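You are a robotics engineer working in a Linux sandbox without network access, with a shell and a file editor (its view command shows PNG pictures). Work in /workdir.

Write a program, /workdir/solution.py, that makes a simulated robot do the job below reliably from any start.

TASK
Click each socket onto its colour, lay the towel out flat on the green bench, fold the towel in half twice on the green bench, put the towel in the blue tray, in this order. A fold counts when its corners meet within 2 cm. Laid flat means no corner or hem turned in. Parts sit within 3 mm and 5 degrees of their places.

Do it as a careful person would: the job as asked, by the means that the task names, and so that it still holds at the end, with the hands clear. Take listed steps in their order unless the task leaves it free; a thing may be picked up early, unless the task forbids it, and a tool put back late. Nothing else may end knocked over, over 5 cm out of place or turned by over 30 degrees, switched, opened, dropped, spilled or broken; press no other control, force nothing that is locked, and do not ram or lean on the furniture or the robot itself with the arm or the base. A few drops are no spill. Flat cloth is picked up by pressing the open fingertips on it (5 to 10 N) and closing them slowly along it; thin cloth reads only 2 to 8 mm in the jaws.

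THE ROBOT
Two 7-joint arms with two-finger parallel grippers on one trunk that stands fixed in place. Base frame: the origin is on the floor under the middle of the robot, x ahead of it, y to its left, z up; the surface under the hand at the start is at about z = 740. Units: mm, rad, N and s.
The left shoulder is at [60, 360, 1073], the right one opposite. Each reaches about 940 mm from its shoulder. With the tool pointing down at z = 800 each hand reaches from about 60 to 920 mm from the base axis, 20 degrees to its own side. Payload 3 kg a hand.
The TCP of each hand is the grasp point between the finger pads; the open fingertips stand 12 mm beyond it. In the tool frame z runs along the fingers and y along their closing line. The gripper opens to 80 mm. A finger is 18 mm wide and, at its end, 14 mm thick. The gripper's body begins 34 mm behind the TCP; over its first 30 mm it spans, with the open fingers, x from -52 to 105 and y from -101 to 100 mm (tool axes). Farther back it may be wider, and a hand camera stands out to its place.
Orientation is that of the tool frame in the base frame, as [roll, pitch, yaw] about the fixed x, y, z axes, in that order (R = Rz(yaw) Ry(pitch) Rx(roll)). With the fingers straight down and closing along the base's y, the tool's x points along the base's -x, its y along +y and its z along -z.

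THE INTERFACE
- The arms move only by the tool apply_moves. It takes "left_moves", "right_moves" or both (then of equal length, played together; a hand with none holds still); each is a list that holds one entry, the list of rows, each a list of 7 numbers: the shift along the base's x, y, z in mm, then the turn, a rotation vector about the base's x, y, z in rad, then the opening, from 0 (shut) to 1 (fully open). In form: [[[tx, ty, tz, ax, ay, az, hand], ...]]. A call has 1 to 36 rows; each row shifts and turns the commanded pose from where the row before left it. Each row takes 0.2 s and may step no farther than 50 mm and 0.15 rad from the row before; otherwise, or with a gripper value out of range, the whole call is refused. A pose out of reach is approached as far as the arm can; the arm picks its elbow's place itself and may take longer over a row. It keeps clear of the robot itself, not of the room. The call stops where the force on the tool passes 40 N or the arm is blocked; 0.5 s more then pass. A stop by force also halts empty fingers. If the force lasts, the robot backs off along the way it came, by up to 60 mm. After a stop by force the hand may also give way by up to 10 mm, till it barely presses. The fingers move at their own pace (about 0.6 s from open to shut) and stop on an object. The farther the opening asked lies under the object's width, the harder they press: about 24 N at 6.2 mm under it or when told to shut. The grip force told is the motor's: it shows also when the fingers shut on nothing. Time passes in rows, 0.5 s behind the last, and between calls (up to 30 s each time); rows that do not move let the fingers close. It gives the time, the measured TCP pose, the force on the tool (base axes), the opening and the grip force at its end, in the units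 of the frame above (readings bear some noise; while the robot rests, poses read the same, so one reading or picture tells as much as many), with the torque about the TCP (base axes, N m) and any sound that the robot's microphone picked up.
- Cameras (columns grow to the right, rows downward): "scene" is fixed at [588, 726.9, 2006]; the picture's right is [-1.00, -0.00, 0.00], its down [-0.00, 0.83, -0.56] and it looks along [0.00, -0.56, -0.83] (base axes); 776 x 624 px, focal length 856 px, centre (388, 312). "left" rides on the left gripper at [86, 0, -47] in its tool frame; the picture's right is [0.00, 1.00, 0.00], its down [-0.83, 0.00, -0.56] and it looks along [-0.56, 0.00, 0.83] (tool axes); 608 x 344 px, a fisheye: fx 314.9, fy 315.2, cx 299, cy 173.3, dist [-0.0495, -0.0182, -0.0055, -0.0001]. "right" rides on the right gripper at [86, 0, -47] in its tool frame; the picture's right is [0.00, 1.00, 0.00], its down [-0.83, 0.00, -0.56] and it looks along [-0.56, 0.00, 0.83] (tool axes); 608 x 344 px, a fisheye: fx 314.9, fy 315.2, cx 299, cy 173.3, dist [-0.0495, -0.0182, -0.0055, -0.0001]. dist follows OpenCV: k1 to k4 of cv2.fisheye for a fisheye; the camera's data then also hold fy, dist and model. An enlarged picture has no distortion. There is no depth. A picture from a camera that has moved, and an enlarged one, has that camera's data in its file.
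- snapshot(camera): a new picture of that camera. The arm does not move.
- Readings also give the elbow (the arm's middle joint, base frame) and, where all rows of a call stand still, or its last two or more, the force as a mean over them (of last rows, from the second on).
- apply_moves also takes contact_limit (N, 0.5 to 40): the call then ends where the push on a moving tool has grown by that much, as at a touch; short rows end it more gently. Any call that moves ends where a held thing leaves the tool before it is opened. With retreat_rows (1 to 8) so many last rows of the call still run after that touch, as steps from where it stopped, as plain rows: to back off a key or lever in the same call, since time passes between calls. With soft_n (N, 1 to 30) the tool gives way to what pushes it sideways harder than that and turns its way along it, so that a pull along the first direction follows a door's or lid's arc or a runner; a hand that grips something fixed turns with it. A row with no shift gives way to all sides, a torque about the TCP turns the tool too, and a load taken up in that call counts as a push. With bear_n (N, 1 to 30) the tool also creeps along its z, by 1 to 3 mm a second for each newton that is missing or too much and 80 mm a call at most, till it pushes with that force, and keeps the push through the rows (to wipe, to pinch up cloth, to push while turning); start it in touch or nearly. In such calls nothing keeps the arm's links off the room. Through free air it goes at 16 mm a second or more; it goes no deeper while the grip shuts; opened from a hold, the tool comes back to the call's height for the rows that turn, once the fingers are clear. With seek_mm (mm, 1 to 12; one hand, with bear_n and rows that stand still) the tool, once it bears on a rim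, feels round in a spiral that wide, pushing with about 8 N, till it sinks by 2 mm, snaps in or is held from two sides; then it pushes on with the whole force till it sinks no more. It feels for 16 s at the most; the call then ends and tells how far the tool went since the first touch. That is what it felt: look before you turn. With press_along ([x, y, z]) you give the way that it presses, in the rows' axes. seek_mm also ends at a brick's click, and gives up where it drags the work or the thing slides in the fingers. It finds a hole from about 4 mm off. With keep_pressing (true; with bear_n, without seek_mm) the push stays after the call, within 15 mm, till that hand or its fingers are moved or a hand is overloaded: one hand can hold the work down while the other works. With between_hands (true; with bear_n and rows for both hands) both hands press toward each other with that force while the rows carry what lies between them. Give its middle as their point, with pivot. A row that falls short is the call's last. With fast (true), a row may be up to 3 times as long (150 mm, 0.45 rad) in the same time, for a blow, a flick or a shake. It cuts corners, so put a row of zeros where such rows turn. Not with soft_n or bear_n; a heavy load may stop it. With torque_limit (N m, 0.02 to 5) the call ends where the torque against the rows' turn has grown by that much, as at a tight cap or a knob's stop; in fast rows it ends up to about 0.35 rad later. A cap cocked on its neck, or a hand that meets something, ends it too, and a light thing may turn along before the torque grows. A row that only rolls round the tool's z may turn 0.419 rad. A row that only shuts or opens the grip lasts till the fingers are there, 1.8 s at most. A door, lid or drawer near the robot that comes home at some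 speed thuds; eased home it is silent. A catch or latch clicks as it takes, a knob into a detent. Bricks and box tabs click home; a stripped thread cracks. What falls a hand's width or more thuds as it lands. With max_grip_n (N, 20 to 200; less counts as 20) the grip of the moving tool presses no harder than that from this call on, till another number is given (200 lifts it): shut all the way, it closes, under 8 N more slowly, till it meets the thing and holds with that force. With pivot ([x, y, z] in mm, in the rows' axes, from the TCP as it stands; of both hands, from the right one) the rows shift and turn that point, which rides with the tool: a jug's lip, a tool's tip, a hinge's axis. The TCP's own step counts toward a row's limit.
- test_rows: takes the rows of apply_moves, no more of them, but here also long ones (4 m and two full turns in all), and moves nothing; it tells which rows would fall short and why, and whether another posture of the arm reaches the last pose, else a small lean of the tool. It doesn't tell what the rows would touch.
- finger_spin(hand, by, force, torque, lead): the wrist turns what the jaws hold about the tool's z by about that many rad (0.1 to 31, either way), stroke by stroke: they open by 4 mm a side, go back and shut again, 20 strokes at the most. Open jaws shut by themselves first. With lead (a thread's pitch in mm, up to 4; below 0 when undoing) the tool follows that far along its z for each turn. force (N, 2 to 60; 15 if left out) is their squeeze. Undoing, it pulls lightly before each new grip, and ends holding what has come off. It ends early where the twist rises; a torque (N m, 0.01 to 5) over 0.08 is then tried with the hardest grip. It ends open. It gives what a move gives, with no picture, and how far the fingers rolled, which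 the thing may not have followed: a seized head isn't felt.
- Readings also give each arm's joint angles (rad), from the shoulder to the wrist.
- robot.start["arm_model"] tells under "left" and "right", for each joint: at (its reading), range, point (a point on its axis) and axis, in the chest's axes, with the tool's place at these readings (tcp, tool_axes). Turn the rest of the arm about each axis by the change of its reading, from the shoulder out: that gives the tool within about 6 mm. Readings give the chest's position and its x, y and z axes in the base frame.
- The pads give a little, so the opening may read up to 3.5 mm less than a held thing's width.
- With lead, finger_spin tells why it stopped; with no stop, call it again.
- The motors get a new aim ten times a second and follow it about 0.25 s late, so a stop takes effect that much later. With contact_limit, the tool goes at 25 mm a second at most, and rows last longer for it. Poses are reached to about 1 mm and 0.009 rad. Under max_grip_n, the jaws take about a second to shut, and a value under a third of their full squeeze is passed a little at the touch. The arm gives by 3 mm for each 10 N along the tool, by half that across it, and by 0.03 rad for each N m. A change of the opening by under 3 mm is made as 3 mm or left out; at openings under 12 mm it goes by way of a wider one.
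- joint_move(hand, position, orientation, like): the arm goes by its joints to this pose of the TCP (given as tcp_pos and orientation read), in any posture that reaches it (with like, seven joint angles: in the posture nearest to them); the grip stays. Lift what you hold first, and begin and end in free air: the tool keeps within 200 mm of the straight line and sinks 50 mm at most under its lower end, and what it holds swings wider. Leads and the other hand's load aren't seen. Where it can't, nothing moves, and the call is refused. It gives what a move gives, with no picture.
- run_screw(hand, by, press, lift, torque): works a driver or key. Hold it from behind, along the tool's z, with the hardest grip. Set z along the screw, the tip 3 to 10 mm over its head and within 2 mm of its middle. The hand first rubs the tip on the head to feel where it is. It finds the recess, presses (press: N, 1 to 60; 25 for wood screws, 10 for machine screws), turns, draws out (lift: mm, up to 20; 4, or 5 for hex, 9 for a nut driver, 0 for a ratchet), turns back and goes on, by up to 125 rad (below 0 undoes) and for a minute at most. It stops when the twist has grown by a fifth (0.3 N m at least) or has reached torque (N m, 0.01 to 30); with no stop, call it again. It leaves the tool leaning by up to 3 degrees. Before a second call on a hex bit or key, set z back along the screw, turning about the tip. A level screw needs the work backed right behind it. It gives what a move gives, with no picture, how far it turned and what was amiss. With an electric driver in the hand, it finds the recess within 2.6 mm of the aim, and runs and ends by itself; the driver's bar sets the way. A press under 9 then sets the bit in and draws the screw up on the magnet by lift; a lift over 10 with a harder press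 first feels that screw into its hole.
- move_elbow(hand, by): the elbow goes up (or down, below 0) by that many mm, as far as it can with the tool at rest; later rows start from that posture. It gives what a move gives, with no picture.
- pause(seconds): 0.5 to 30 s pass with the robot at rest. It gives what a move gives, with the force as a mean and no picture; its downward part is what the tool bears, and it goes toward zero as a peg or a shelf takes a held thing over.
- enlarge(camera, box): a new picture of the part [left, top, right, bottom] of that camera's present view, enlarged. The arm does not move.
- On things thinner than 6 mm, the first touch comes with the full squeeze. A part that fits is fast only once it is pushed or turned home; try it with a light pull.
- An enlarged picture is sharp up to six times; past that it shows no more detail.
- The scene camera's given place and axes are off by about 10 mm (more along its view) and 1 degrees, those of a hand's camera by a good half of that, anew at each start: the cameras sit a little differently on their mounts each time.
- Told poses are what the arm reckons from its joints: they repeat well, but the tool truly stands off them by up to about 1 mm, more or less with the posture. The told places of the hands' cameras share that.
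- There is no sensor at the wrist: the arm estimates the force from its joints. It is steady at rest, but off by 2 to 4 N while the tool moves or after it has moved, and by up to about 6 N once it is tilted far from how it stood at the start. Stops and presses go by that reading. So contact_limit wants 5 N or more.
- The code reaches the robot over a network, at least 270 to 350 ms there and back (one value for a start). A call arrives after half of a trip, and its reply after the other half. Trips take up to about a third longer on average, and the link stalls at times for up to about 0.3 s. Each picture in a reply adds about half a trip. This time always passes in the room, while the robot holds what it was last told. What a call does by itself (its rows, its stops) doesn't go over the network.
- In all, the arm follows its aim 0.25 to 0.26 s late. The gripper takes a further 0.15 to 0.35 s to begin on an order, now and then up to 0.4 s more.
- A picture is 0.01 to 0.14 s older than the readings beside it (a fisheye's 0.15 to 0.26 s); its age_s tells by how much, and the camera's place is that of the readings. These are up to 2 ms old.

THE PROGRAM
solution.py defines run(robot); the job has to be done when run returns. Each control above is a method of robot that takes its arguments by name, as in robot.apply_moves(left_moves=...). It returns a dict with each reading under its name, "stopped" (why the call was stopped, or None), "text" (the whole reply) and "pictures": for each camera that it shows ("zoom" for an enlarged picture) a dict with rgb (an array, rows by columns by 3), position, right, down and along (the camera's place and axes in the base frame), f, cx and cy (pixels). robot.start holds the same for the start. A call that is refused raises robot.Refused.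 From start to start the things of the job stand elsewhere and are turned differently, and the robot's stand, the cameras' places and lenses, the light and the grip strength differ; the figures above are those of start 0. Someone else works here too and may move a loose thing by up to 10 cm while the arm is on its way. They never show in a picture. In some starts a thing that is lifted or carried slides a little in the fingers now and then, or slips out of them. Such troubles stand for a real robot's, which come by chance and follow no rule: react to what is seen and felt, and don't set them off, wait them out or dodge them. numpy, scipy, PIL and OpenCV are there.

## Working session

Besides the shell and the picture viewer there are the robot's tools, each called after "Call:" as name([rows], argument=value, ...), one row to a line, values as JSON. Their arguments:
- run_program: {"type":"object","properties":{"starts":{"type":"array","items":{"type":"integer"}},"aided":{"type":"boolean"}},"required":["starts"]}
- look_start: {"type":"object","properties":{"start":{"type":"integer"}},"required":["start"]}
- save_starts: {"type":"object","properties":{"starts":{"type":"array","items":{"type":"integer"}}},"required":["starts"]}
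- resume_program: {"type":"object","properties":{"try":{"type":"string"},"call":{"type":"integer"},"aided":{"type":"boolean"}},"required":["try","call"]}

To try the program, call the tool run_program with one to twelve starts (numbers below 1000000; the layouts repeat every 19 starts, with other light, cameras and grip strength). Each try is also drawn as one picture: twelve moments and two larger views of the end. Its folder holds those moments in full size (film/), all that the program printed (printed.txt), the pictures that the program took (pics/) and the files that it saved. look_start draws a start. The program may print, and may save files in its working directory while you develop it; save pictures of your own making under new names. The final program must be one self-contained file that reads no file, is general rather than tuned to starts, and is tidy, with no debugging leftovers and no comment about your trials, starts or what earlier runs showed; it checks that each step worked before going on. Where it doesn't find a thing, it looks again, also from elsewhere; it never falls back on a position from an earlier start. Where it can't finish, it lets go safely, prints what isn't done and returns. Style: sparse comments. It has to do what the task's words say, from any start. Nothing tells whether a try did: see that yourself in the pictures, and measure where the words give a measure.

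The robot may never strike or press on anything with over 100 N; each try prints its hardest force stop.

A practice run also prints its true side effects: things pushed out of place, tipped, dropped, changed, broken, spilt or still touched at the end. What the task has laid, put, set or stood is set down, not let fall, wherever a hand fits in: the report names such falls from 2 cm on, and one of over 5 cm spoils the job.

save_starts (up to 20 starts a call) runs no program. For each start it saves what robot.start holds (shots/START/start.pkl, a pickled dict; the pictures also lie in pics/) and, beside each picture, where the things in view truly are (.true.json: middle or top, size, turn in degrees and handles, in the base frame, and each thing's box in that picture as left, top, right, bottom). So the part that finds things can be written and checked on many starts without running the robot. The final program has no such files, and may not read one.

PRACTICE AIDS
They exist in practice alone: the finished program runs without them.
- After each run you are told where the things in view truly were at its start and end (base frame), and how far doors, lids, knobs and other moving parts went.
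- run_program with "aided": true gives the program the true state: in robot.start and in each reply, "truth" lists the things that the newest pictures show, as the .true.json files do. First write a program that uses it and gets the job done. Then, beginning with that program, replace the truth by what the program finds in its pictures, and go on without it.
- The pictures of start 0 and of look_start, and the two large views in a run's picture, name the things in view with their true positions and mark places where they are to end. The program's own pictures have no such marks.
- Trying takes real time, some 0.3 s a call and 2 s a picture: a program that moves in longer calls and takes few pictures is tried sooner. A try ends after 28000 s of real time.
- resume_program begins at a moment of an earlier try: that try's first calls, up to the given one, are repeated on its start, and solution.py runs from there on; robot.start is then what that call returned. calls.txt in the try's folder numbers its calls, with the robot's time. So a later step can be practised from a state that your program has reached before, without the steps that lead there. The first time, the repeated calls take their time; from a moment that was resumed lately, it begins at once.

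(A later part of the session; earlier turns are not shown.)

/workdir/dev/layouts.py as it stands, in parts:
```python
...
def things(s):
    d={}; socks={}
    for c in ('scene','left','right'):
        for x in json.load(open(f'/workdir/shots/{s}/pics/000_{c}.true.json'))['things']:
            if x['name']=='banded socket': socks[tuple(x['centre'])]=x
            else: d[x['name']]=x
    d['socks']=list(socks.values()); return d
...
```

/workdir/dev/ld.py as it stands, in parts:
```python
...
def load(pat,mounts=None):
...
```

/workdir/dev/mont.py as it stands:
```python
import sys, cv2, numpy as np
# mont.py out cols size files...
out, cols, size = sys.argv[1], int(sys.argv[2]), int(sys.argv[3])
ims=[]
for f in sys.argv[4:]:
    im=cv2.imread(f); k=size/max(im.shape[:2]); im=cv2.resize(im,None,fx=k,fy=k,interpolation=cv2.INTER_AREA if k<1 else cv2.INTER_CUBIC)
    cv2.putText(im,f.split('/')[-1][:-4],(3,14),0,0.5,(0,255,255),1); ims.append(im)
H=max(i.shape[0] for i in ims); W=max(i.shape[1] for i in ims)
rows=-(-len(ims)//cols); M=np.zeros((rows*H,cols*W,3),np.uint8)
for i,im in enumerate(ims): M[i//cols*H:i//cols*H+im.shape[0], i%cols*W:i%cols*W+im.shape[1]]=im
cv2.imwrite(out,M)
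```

```bash
cd /workdir; cat dev/x_core.py; cat dev/x2.py; ls runs shots | head -80
```

```text
import time, pickle
import numpy as np, cv2
from scipy.spatial.transform import Rotation as Rot
DOWN = np.diag([-1., 1., -1.])
HANDS=('left','right')
def rot(v): return Rot.from_rotvec(v).as_matrix()
def rz(a): return rot([0,0,a])
def tool(yaw=0., pitch=0.):
    return rz(yaw)@rot([0,pitch,0])@DOWN
LOG=open('log.txt','w')
def log(*a):
    print(*[np.round(x,1).tolist() if isinstance(x,np.ndarray) else x for x in a],file=LOG,flush=True)
class B:
    def __init__(s, robot):
        s.r = robot; s.last = robot.start; s.open = {h: min(1,robot.start[h+'_gripper_width']/80) for h in HANDS}; s.n=0; s.calls=0
        s.truth=robot.start.get('truth')
    def pose(s, h):
        return np.array(s.last[h+'_tcp_pos'], float), Rot.from_euler('xyz', s.last[h+'_orientation']).as_matrix()
    def send(s, rows, **kw):
        n=len(next(iter(rows.values())))
        for i in range(0,n,36):
            s.last = l = s.r.apply_moves(**{h+'_moves':[[[float(x) for x in r] for r in v[i:i+36]]] for h,v in rows.items()}, **kw); s.calls+=1
            log('  #%d t=%.1f n=%d'%(s.calls,l['clock'],n), kw or '', *[(h[0],l[h+'_tcp_pos'],l[h+'_wrist_force'],l[h+'_gripper_width'],l[h+'_grip_force']) for h in rows], (l['stopped'] or '')[:90], l.get('sound',''))
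            if l['stopped']: break
        for h in rows: s.open[h]=rows[h][-1][6]
        return l
    def go(s, step=40, **kw):
        t = {h: kw.pop(h) for h in HANDS if h in kw}
        t = {h: (v if isinstance(v,list) else [v]) for h,v in t.items()}
        cur={h:s.pose(h) for h in t}; rows={h:[] for h in t}; g=dict(s.open)
        for i in range(len(next(iter(t.values())))):
            d={}
            for h in t:
                w=t[h][i]; p=cur[h][0] if w[0] is None else np.array(w[0],float); R=cur[h][1] if len(w)<2 or w[1] is None else w[1]
                if len(w)>2: g[h]=w[2]
                d[h]=(p-cur[h][0], Rot.from_matrix(R@cur[h][1].T).as_rotvec()); cur[h]=(p,R)
            n=int(max(1,*[np.ceil(max(np.linalg.norm(a)/step,np.linalg.norm(b)/0.14)) for a,b in d.values()]))
            for h in t: rows[h]+=[[*d[h][0]/n,*d[h][1]/n,g[h]]]*n
        return s.send(rows,**kw)
    def grip(s, hs, seq, **kw):
        return s.send({h:[[0]*6+[x] for x in seq] for h in hs}, **kw)
    def wait(s,t):
        s.last=s.r.pause(seconds=t); s.calls+=1
    def towel(s):
        t=[t for t in s.truth if t['name']=='towel']
        return t[0] if t else None
    def save(s, pic, name):
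        s.n+=1; name='p%02d_%s'%(s.n,name)
        cv2.imwrite(name+'.png', pic['rgb'][:,:,::-1]); pickle.dump((pic,s.truth), open(name+'.pkl','wb'))
        t=s.towel() if s.truth else None
        log(name, t and (t['own_corners'],t['lies_open'],t['top_z']))
    def zoom(s, cam, box, name):
        W,H=(776,624) if cam=='scene' else (608,344)
        r = s.r.enlarge(camera=cam, box=[int(b) for b in np.clip(box,0,[W,H,W,H])]); s.calls+=1; s.truth=r.get('truth'); s.save(r['pictures']['zoom'], name)
        return r['pictures']['zoom']
    def cam(s,h):
        if h=='scene': return s.r.start['pictures']['scene']
        p0=s.r.start['pictures'][h]; st=s.r.start
        R0=Rot.from_euler('xyz', st[h+'_orientation']).as_matrix(); t0=np.array(st[h+'_tcp_pos'])
        p,R=s.pose(h); c=dict(p0); M=R@R0.T
        c['position']=p+M@(p0['position']-t0)
        for k in ('right','down','along'): c[k]=M@p0[k]
        return c
    def look(s,h,P,r,name):
        c=s.cam(h); u,v=project(c,P)[0]; w=r*c['f']/np.linalg.norm(np.array(P)-c['position'])
        return s.zoom(h,[u-w,v-w,u+w,v+w],name)
def project(pic, P):
    P = np.atleast_2d(P) - pic['position']
    x, y, z = P@pic['right'], P@pic['down'], P@pic['along']
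    if pic.get('model') == 'fisheye':
        r = np.hypot(x, y)+1e-9; th = np.arctan2(r, z); k = pic['dist']
        d = th*(1+k[0]*th**2+k[1]*th**4+k[2]*th**6+k[3]*th**8)
        return np.c_[pic['cx']+pic['f']*d*x/r, pic['cy']+pic['fy']*d*y/r]
    return np.c_[pic['cx']+pic['f']*x/z, pic['cy']+pic['f']*y/z]
def ortho(pic,c,r,z=741,res=1.):
    a=np.arange(-r,r,res); X,Y=np.meshgrid(c[0]+a,c[1]+a,indexing='ij')
    uv=project(pic,np.c_[X.ravel(),Y.ravel(),np.full(X.size,z)]).astype(np.float32).reshape(*X.shape,2)
    return cv2.remap(pic['rgb'],uv[...,0],uv[...,1],cv2.INTER_LINEAR)
def unit(v): v=np.array(v,float); return v/np.linalg.norm(v)
def P3(xy,z): return np.array([xy[0],xy[1],z],float)
def pinch(b, t, w=0.6, force=6):
    b.go(**{h:[(P3(p,810),tool(y),w),(P3(p,766),)] for h,(p,y) in t.items()})
    for h,(p,y) in t.items(): b.go(**{h:(P3(p,748),)},step=5,contact_limit=5)
    b.grip(list(t),list(np.arange(w,0,-0.1))+[0,0,0], bear_n=force)
    if min(b.last[h+'_grip_force'] for h in t)<12: b.grip(list(t),[0]*4)
def run(robot):
    arms=Arms(robot)
    P=at((700,-150),800)
    for pitch in (0,0.7,0.87,1.05,-0.5,-0.7,-0.87):
        arms.move({'right':[(P+UP*60,tool(0.0 if pitch<0 else 3.14,pitch),0),(P-UP*(25 if pitch>=0 else 0),)]}); arms.move({'right':(at(P,745),)},step=2,contact_limit=5); note('pitch',pitch*57.3,arms.tcp('right')[2]-BENCH); arms.move({'right':(P+UP*60,)})
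    print(list(arms.now))
runs:
002_start0
003_start7
004_start12
004_start4
004_start7
004_start8
005_start15
005_start8
005_start9
006_start15
006_start8
006_start9
007_start0
007_start1
007_start10
007_start13
007_start2
007_start9
008_start0
008_start10
008_start2
008_start9
009_start2
010_start0
010_start10
010_start2
010_start9
011_start1
011_start11
011_start12
011_start6
011_start9

shots:
0
1
10
11
12
13
14
15
16
17
18
2
3
4
5
6
7
8
9
```

View /workdir/start0/pics/000_scene.png

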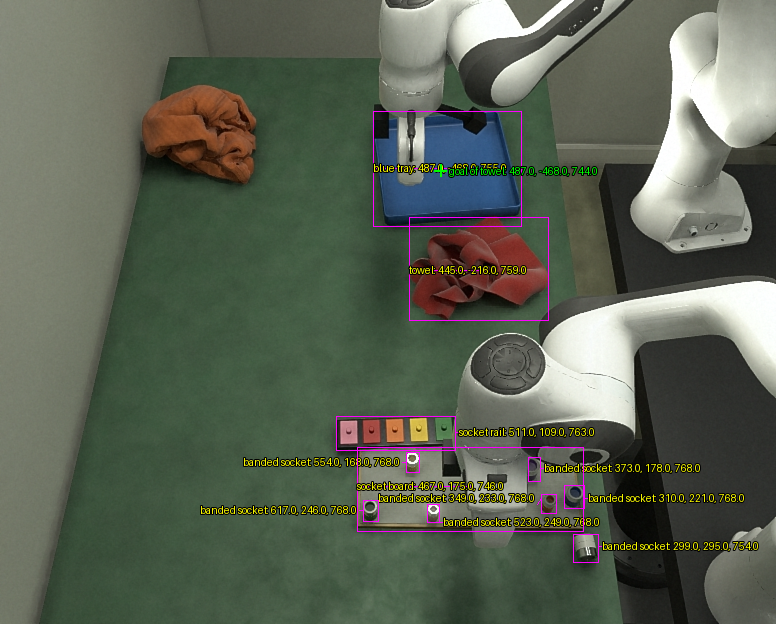

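```bash
cd /workdir; python3 dev/layouts.py; ls runs/006_start8 runs/006_start9 runs/005_start8 runs/004_start4; python3 -c "
import sys; sys.path.insert(0,'dev')
from layouts import *
for s in range(19):
    d=things(s); b=d['green bench']
    print(s, 'bench',b['top'][:2],b['yaw'], 'tray',d['blue tray']['centre'][:2],d['blue tray']['yaw'],'rail',d['socket rail']['centre'] if 'socket rail' in d else None, d['socket rail']['yaw'] if 'socket rail' in d else None,'towel',d['towel']['centre'], [k for k in d if k not in ('green bench','blue tray','socket rail','towel','socks','socket board')])
print(d['towel'])
"
```

```text
runs/004_start4:
a1.pkl
a1.png
a2.pkl
a2.png
a3.pkl
a3.png
a4.pkl
a4.png
a5.pkl
a5.png
a6.pkl
a6.png
a7.pkl
a7.png
a8.pkl
a8.png
calls.txt
film
film.png
pics
printed.txt
solution.py

runs/005_start8:
calls.txt
film
film.png
log.txt
p01_hang.pkl
p01_hang.png
p02_tip.pkl
p02_tip.png
p03_held.pkl
p03_held.png
p04_tri.pkl
p04_tri.png
p05_trilay.pkl
p05_trilay.png
p06_trilay.pkl
p06_trilay.png
p07_rel.pkl
p07_rel.png
p08_held.pkl
p08_held.png
p09_two.pkl
p09_two.png
p10_lay.pkl
p10_lay.png
p11_flat.pkl
p11_flat.png
pics
printed.txt
solution.py

runs/006_start8:
calls.txt
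film
film.png
log.txt
p01_hang.pkl
p01_hang.png
p02_tip.pkl
p02_tip.png
p03_held.pkl
p03_held.png
p04_tri.pkl
p04_tri.png
p05_trilay.pkl
p05_trilay.png
p06_trilay.pkl
p06_trilay.png
p07_rel.pkl
p07_rel.png
p08_held.pkl
p08_held.png
p09_two.pkl
p09_two.png
p10_lay.pkl
p10_lay.png
p11_flat.pkl
p11_flat.png
pics
printed.txt
solution.py

runs/006_start9:
calls.txt
film
film.png
log.txt
p01_hang.pkl
p01_hang.png
p02_tip.pkl
p02_tip.png
p03_held.pkl
p03_held.png
p04_tri.pkl
p04_tri.png
p05_trilay.pkl
p05_trilay.png
p06_trilay.pkl
p06_trilay.png
p07_rel.pkl
p07_rel.png
p08_held.pkl
p08_held.png
p09_two.pkl
p09_two.png
p10_lay.pkl
p10_lay.png
p11_flat.pkl
p11_flat.png
pics
printed.txt
solution.py
0 bench [670.0, -160.0] -90.0 tray [487.0, -468.0] -84.0 rail [511.0, 109.0, 763.0] 93.0 towel [445.0, -216.0, 759.0] ['towel tray']
1 bench [670.0, -160.0] -90.0 tray [443.0, -479.0] -102.0 rail [508.0, 73.0, 763.0] 87.0 towel [481.0, -207.0, 759.0] ['towel tray']
2 bench [670.0, -160.0] -90.0 tray [447.0, -415.0] -91.0 rail [572.0, 67.0, 762.0] -97.0 towel [466.0, -168.0, 760.0] ['towel tray']
3 bench [670.0, -160.0] -90.0 tray [505.0, -515.0] -94.0 rail [465.0, 112.0, 763.0] -90.0 towel [434.0, -137.0, 765.0] ['towel tray']
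4 bench [770.0, -10.0] -90.0 tray [612.0, -366.0] -97.0 rail [569.0, 243.0, 763.0] -87.0 towel [607.0, -27.0, 760.0] ['towel tray']Traceback (most recent call last):
  File "<string>", line 6, in <module>
    print(s, 'bench',b['top'][:2],b['yaw'], 'tray',d['blue tray']['centre'][:2],d['blue tray']['yaw'],'rail',d['socket rail']['centre'] if 'socket rail' in d else None, d['socket rail']['yaw'] if 'socket rail' in d else None,'towel',d['towel']['centre'], [k for k in d if k not in ('green bench','blue tray','socket rail','towel','socks','socket board')])
                                                   ~^^^^^^^^^^^^^
KeyError: 'blue tray'
```

View /workdir/dev/v.png

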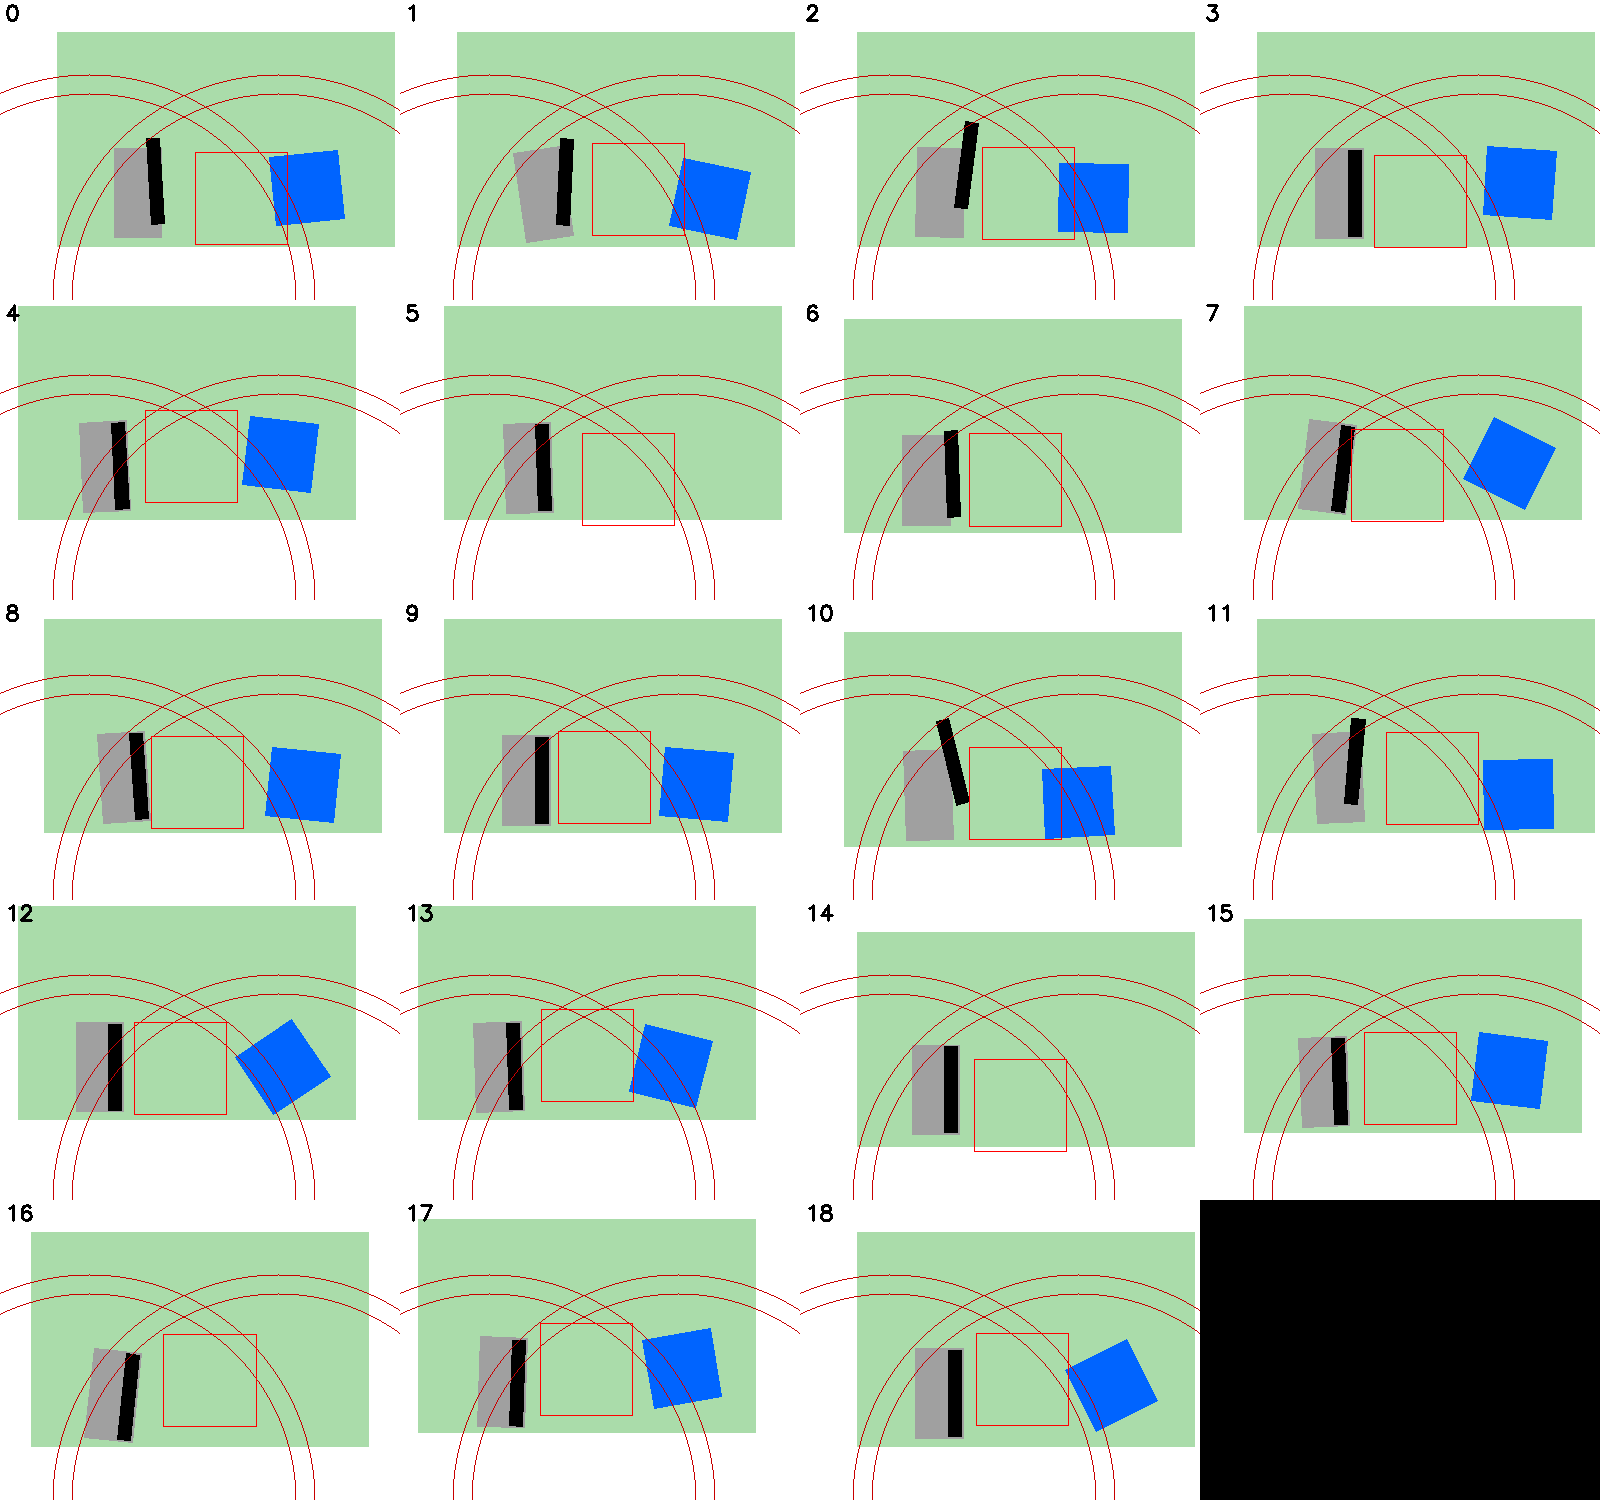

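```bash
cd /workdir; python3 -c "
import sys; sys.path.insert(0,'dev')
from layouts import *
for s in range(19):
    d=things(s); b=d['green bench']; t=d.get('blue tray') or d.get('towel tray') or {}
    print(s, 'bench',b['top'][:2], 'tray',t.get('centre'),t.get('yaw'),'rail',d['socket rail']['centre'], d['socket rail']['yaw'],'towel',d['towel']['centre'])
print(d['towel']); print(d['towel tray'])
"; python3 dev/mont.py dev/v.png 6 300 runs/006_start8/p*.png runs/006_start9/p*.png runs/006_start15/p*.png
```

```text
0 bench [670.0, -160.0] tray [487.0, -468.0, 755.0] -84.0 rail [511.0, 109.0, 763.0] 93.0 towel [445.0, -216.0, 759.0]
1 bench [670.0, -160.0] tray [443.0, -479.0, 755.0] -102.0 rail [508.0, 73.0, 763.0] 87.0 towel [481.0, -207.0, 759.0]
2 bench [670.0, -160.0] tray [447.0, -415.0, 755.0] -91.0 rail [572.0, 67.0, 762.0] -97.0 towel [466.0, -168.0, 760.0]
3 bench [670.0, -160.0] tray [505.0, -515.0, 755.0] -94.0 rail [465.0, 112.0, 763.0] -90.0 towel [434.0, -137.0, 765.0]
4 bench [770.0, -10.0] tray [612.0, -366.0, 755.0] -97.0 rail [569.0, 243.0, 763.0] -87.0 towel [607.0, -27.0, 760.0]
5 bench [770.0, -110.0] tray None -111.0 rail [563.0, 154.0, 763.0] -88.0 towel [517.0, -169.0, 763.0]
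6 bench [720.0, -110.0] tray None -94.0 rail [539.0, 119.0, 760.0] 92.0 towel [516.0, -120.0, 760.0]
7 bench [770.0, -110.0] tray [578.0, -475.0, 755.0] -117.0 rail [557.0, 156.0, 763.0] -97.0 towel [534.0, -50.0, 761.0]
8 bench [720.0, -110.0] tray [496.0, -450.0, 755.0] -96.0 rail [530.0, 171.0, 763.0] -86.0 towel [508.0, -52.0, 761.0]
9 bench [720.0, -110.0] tray [498.0, -428.0, 755.0] -95.0 rail [515.0, 162.0, 763.0] -90.0 towel [526.0, -78.0, 761.0]
10 bench [670.0, -110.0] tray [431.0, -357.0, 755.0] -87.0 rail [585.0, 119.0, 762.0] 104.0 towel [466.0, -118.0, 761.0]
11 bench [720.0, -160.0] tray [461.0, -510.0, 755.0] -89.0 rail [587.0, 112.0, 763.0] -95.0 towel [523.0, -182.0, 760.0]
12 bench [770.0, -10.0] tray [566.0, -374.0, 755.0] -56.0 rail [565.0, 262.0, 763.0] -90.0 towel [560.0, 15.0, 761.0]
13 bench [770.0, -10.0] tray [568.0, -329.0, 755.0] -104.0 rail [567.0, 266.0, 763.0] -88.0 towel [610.0, -14.0, 761.0]
14 bench [670.0, -160.0] tray None -86.0 rail [480.0, 125.0, 763.0] -90.0 towel [420.0, -139.0, 760.0]
15 bench [720.0, -110.0] tray [551.0, -476.0, 755.0] -97.0 rail [510.0, 170.0, 763.0] -88.0 towel [521.0, -100.0, 762.0]
16 bench [670.0, -60.0] tray None -115.0 rail [451.0, 213.0, 763.0] -96.0 towel [513.0, -98.0, 762.0]
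17 bench [720.0, -10.0] tray [560.0, -373.0, 755.0] -80.0 rail [504.0, 252.0, 763.0] -92.0 towel [555.0, -10.0, 761.0]
18 bench [670.0, -160.0] tray [496.0, -483.0, 755.0] -63.0 rail [465.0, 112.0, 763.0] -90.0 towel [517.0, -145.0, 762.0]
{'name': 'towel', 'centre': [517.0, -145.0, 762.0], 'corners': [[387.0, -189.0, 749.0], [458.0, -274.0, 747.0], [623.0, -97.0, 755.0], [582.0, -52.0, 752.0]], 'top_z': 820.0, 'own_corners': [[541.0, -165.0, 741.0], [615.0, -61.0, 741.0], [519.0, -64.0, 742.0], [458.0, -274.0, 747.0]], 'lies_open': 0.24, 'box': [199, -133, 448, 61]}
{'name': 'towel tray', 'top': [496.0, -483.0, 744.0], 'size': [254.0, 254.0], 'yaw': -63.0}
```

View /workdir/dev/v.png

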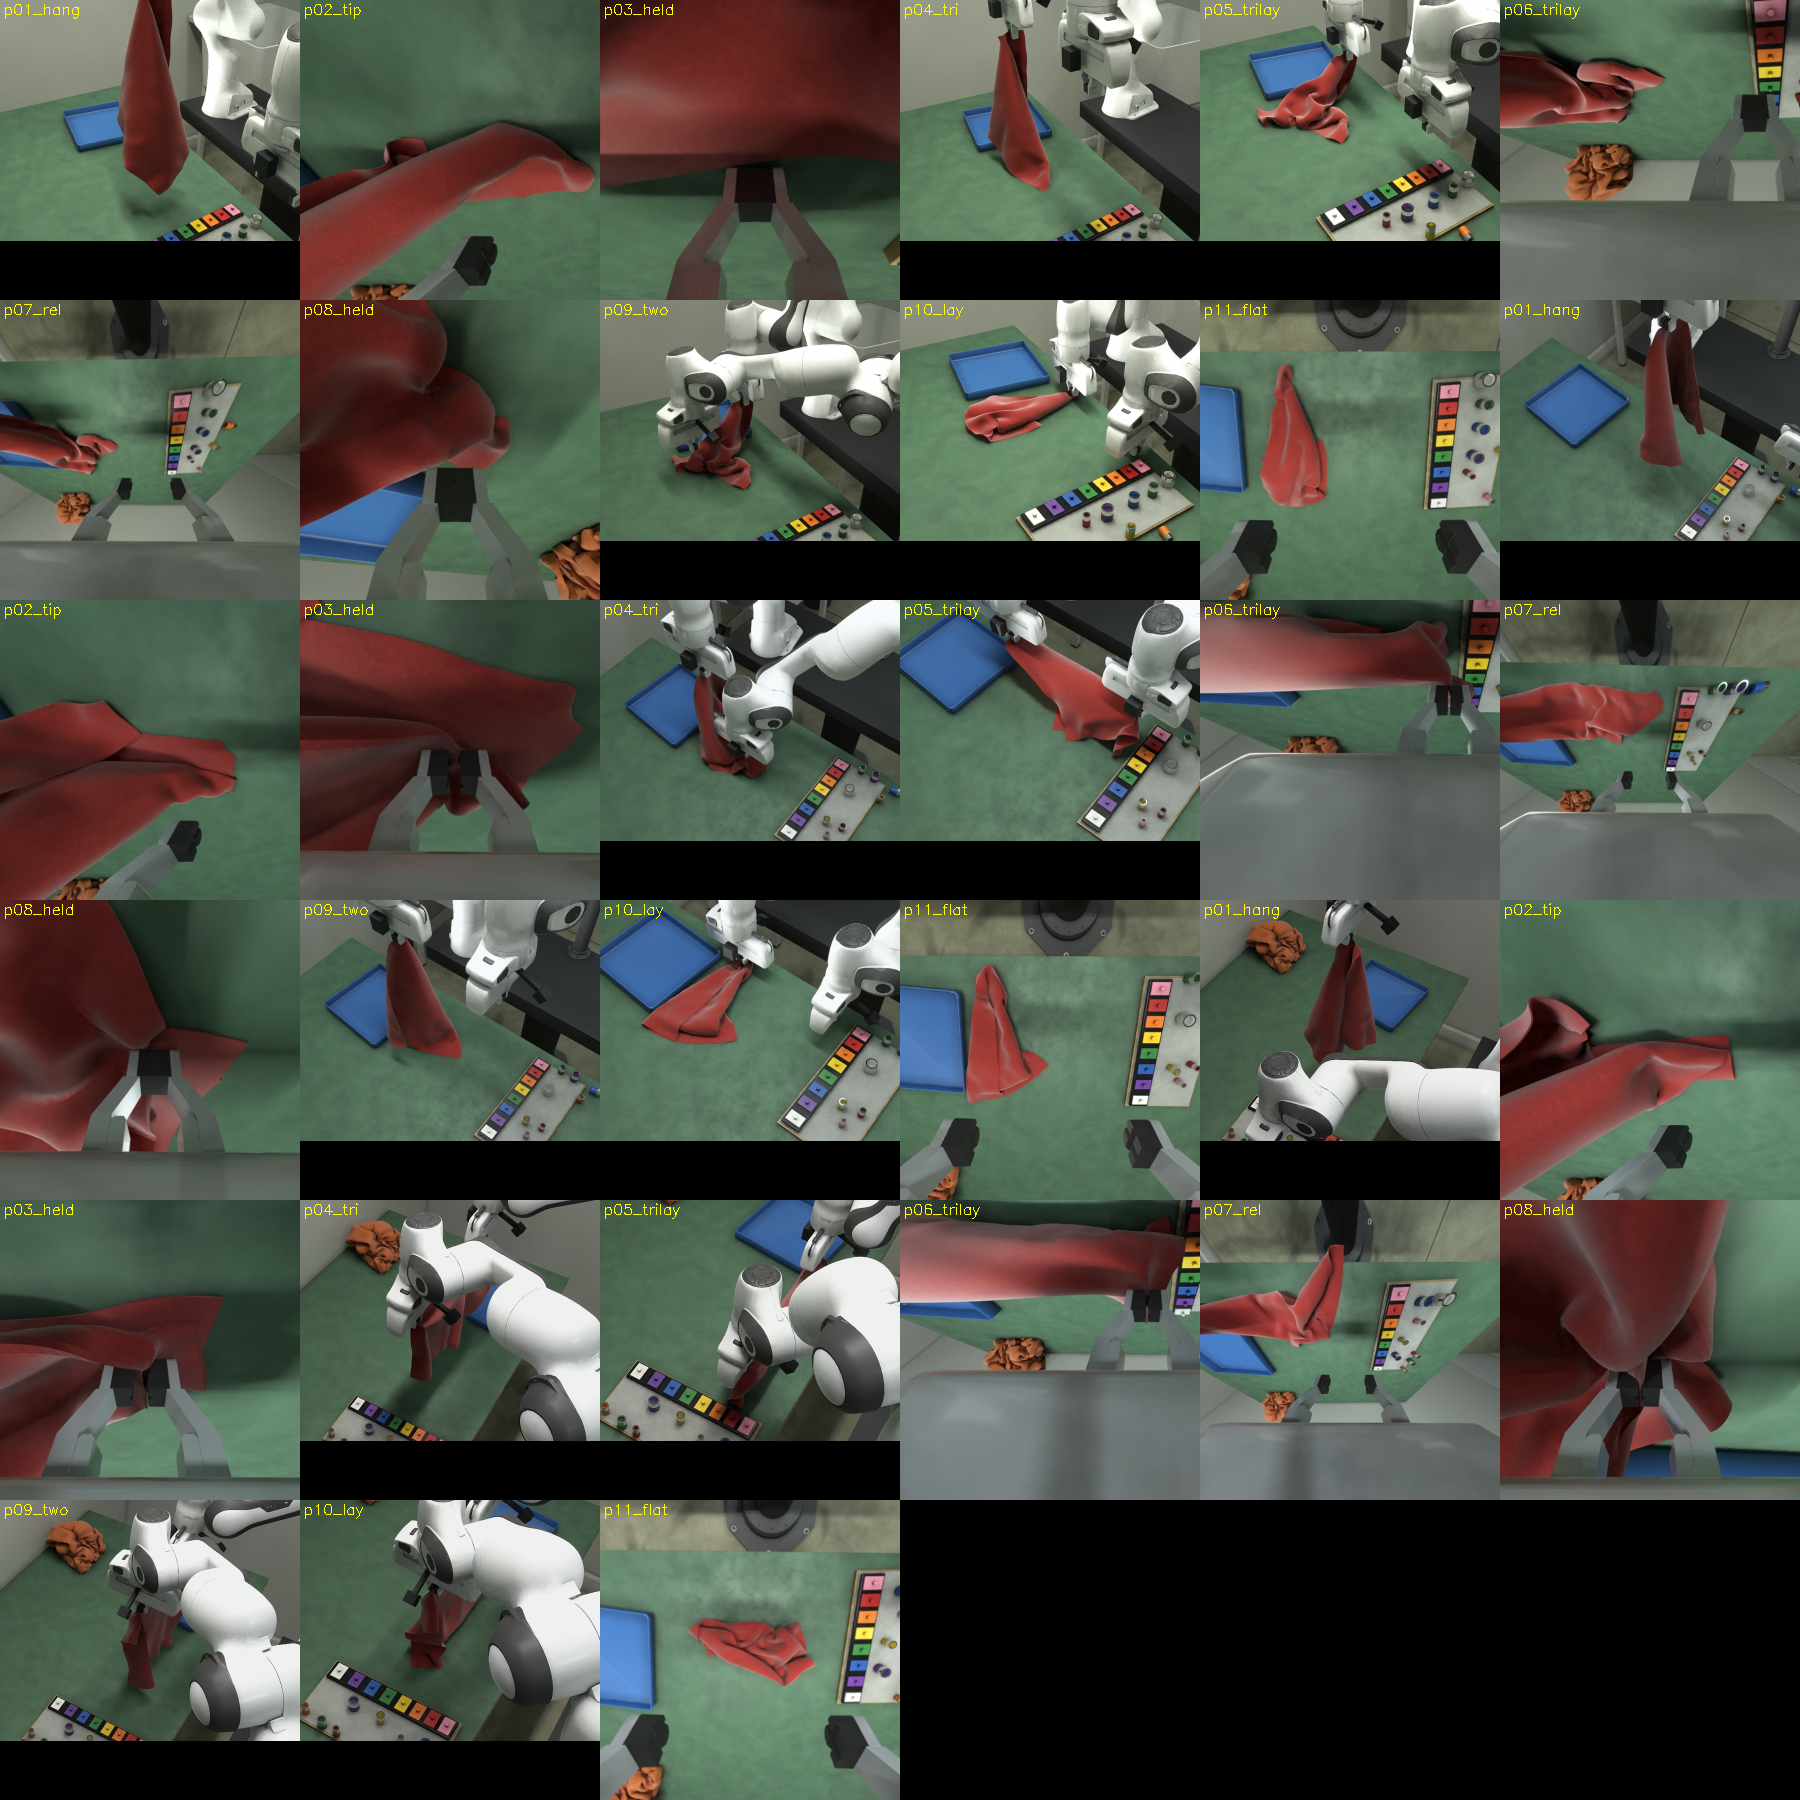

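```bash
cd /workdir; python3 -c "
import pickle,numpy as np
np.set_printoptions(precision=2,suppress=True)
s=pickle.load(open('shots/0/start.pkl','rb'))
m=s['arm_model']['left']
print(type(m), list(m) if isinstance(m,dict) else len(m))
print(m)
"; which gcc cc g++ clang; grep -n "passed its limit\|blocked" runs/011_start11/log.txt | cut -c1-220; grep -n -B3 -A2 "passed its limit" runs/011_start11/log.txt | cut -c1-200 | head -12; grep -E "contact_limit|bear" runs/006_start9/log.txt | cut -c1-260 | head -20
```

```text
<class 'dict'> ['at', 'range', 'point', 'axis', 'slides', 'tcp', 'tool_axes']
{'at': [0.06632, -0.30142, 0.08604, 2.57942, 0.03281, 0.86272, 0.12671], 'range': [[-2.86234, 2.86234], [-1.72788, 1.72788], [-2.86234, 2.86234], [0.10472, 3.03687], [-2.86234, 2.86234], [-0.57596, 3.12414], [-3.64774, 2.07694]], 'point': [[60.0, 360.0, 0.0], [60.0, 360.0, 0.0], [-33.6, 366.2, 301.8], [44.2, 353.9, 326.2], [386.5, 307.6, 139.1], [386.5, 307.6, 139.1], [473.8, 296.5, 32.1]], 'axis': [[0.0, 0.0, -1.0], [0.0663, 0.9978, 0.0], [0.2962, -0.0197, -0.9549], [0.1479, 0.9887, 0.0255], [-0.7536, 0.096, 0.6503], [0.1268, 0.9919, 0.0005], [-0.0001, -0.0005, 1.0]], 'slides': [False, False, False, False, False, False, False], 'tcp': [473.8, 296.5, -67.9], 'tool_axes': [[-1.0, 0.0005, -0.0001], [0.0005, 1.0, 0.0005], [0.0001, 0.0005, -1.0]]}
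343:  #236 t=385 4 {'bear_n': 27.0, 'press_along': [4.68058286319966e-05, 7.3224447435025995e-06, -0.999999998877798]} (l [519.9,117.7,788.4] (-3 0 0) 17.00 45) stopped in row 4 (left hand): the force on the tool passed 
340-  #234 t=381 2  (l [520.1,117.9,804.1] (0 0 -2) 17.00 45)  
341-  #235 t=383 9 {'contact_limit': 7} (l [520.1,117.7,795.1] (-2 -1 0) 17.00 44) stopped in row 7 (left hand): the force on the tool changed by as much as was asked; the commanded pose now lies on t
342-touch at [0.2,0.1,6.7]
343:  #236 t=385 4 {'bear_n': 27.0, 'press_along': [4.68058286319966e-05, 7.3224447435025995e-06, -0.999999998877798]} (l [519.9,117.7,788.4] (-3 0 0) 17.00 45) stopped in row 4 (left hand): the force
344-pressed to [-0.05,0.09,0.04] {} True
345-  #237 t=386 1  (l [519.9,117.7,788.4] (-2 0 -1) 29.20 0)  
  #3 t=5.6 n=4 {'contact_limit': 5} ('r', [498.8, -173.7, 754.6], [1.0, 0.0, 1.4], 48.0, 0.4) stopped in row 4 (right hand): the force on the tool changed by as much as was asked; the  
  #4 t=8.7 n=9 {'bear_n': 6} ('r', [499.1, -172.7, 754.3], [-0.8, 1.1, 5.9], 2.5, 34.9)  
  #12 t=27.9 n=14 {'contact_limit': 5} ('l', [537.8, -93.2, 771.9], [-0.4, -0.7, -1.3], 48.0, 0.0) stopped in row 11 (left hand): the force on the tool changed by as much as was asked; the  
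  #13 t=36.4 n=9 {'bear_n': 6} ('l', [537.1, -93.9, 761.2], [0.6, -1.2, 6.1], 6.8, 5.6)  
  #28 t=62.1 n=4 {'contact_limit': 5} ('l', [504.1, -90.4, 756.9], [0.0, -1.1, 1.3], 48.0, 0.0) stopped in row 4 (left hand): the force on the tool changed by as much as was asked; the c 
  #29 t=66.7 n=9 {'bear_n': 6} ('l', [504.1, -90.7, 756.1], [0.5, -0.6, 5.7], 0.0, 27.7)  which: no gcc in (/usr/local/sbin:/usr/local/bin:/usr/sbin:/usr/bin:/sbin:/bin)
which: no cc in (/usr/local/sbin:/usr/local/bin:/usr/sbin:/usr/bin:/sbin:/bin)
which: no g++ in (/usr/local/sbin:/usr/local/bin:/usr/sbin:/usr/bin:/sbin:/bin)
which: no clang in (/usr/local/sbin:/usr/local/bin:/usr/sbin:/usr/bin:/sbin:/bin)
```

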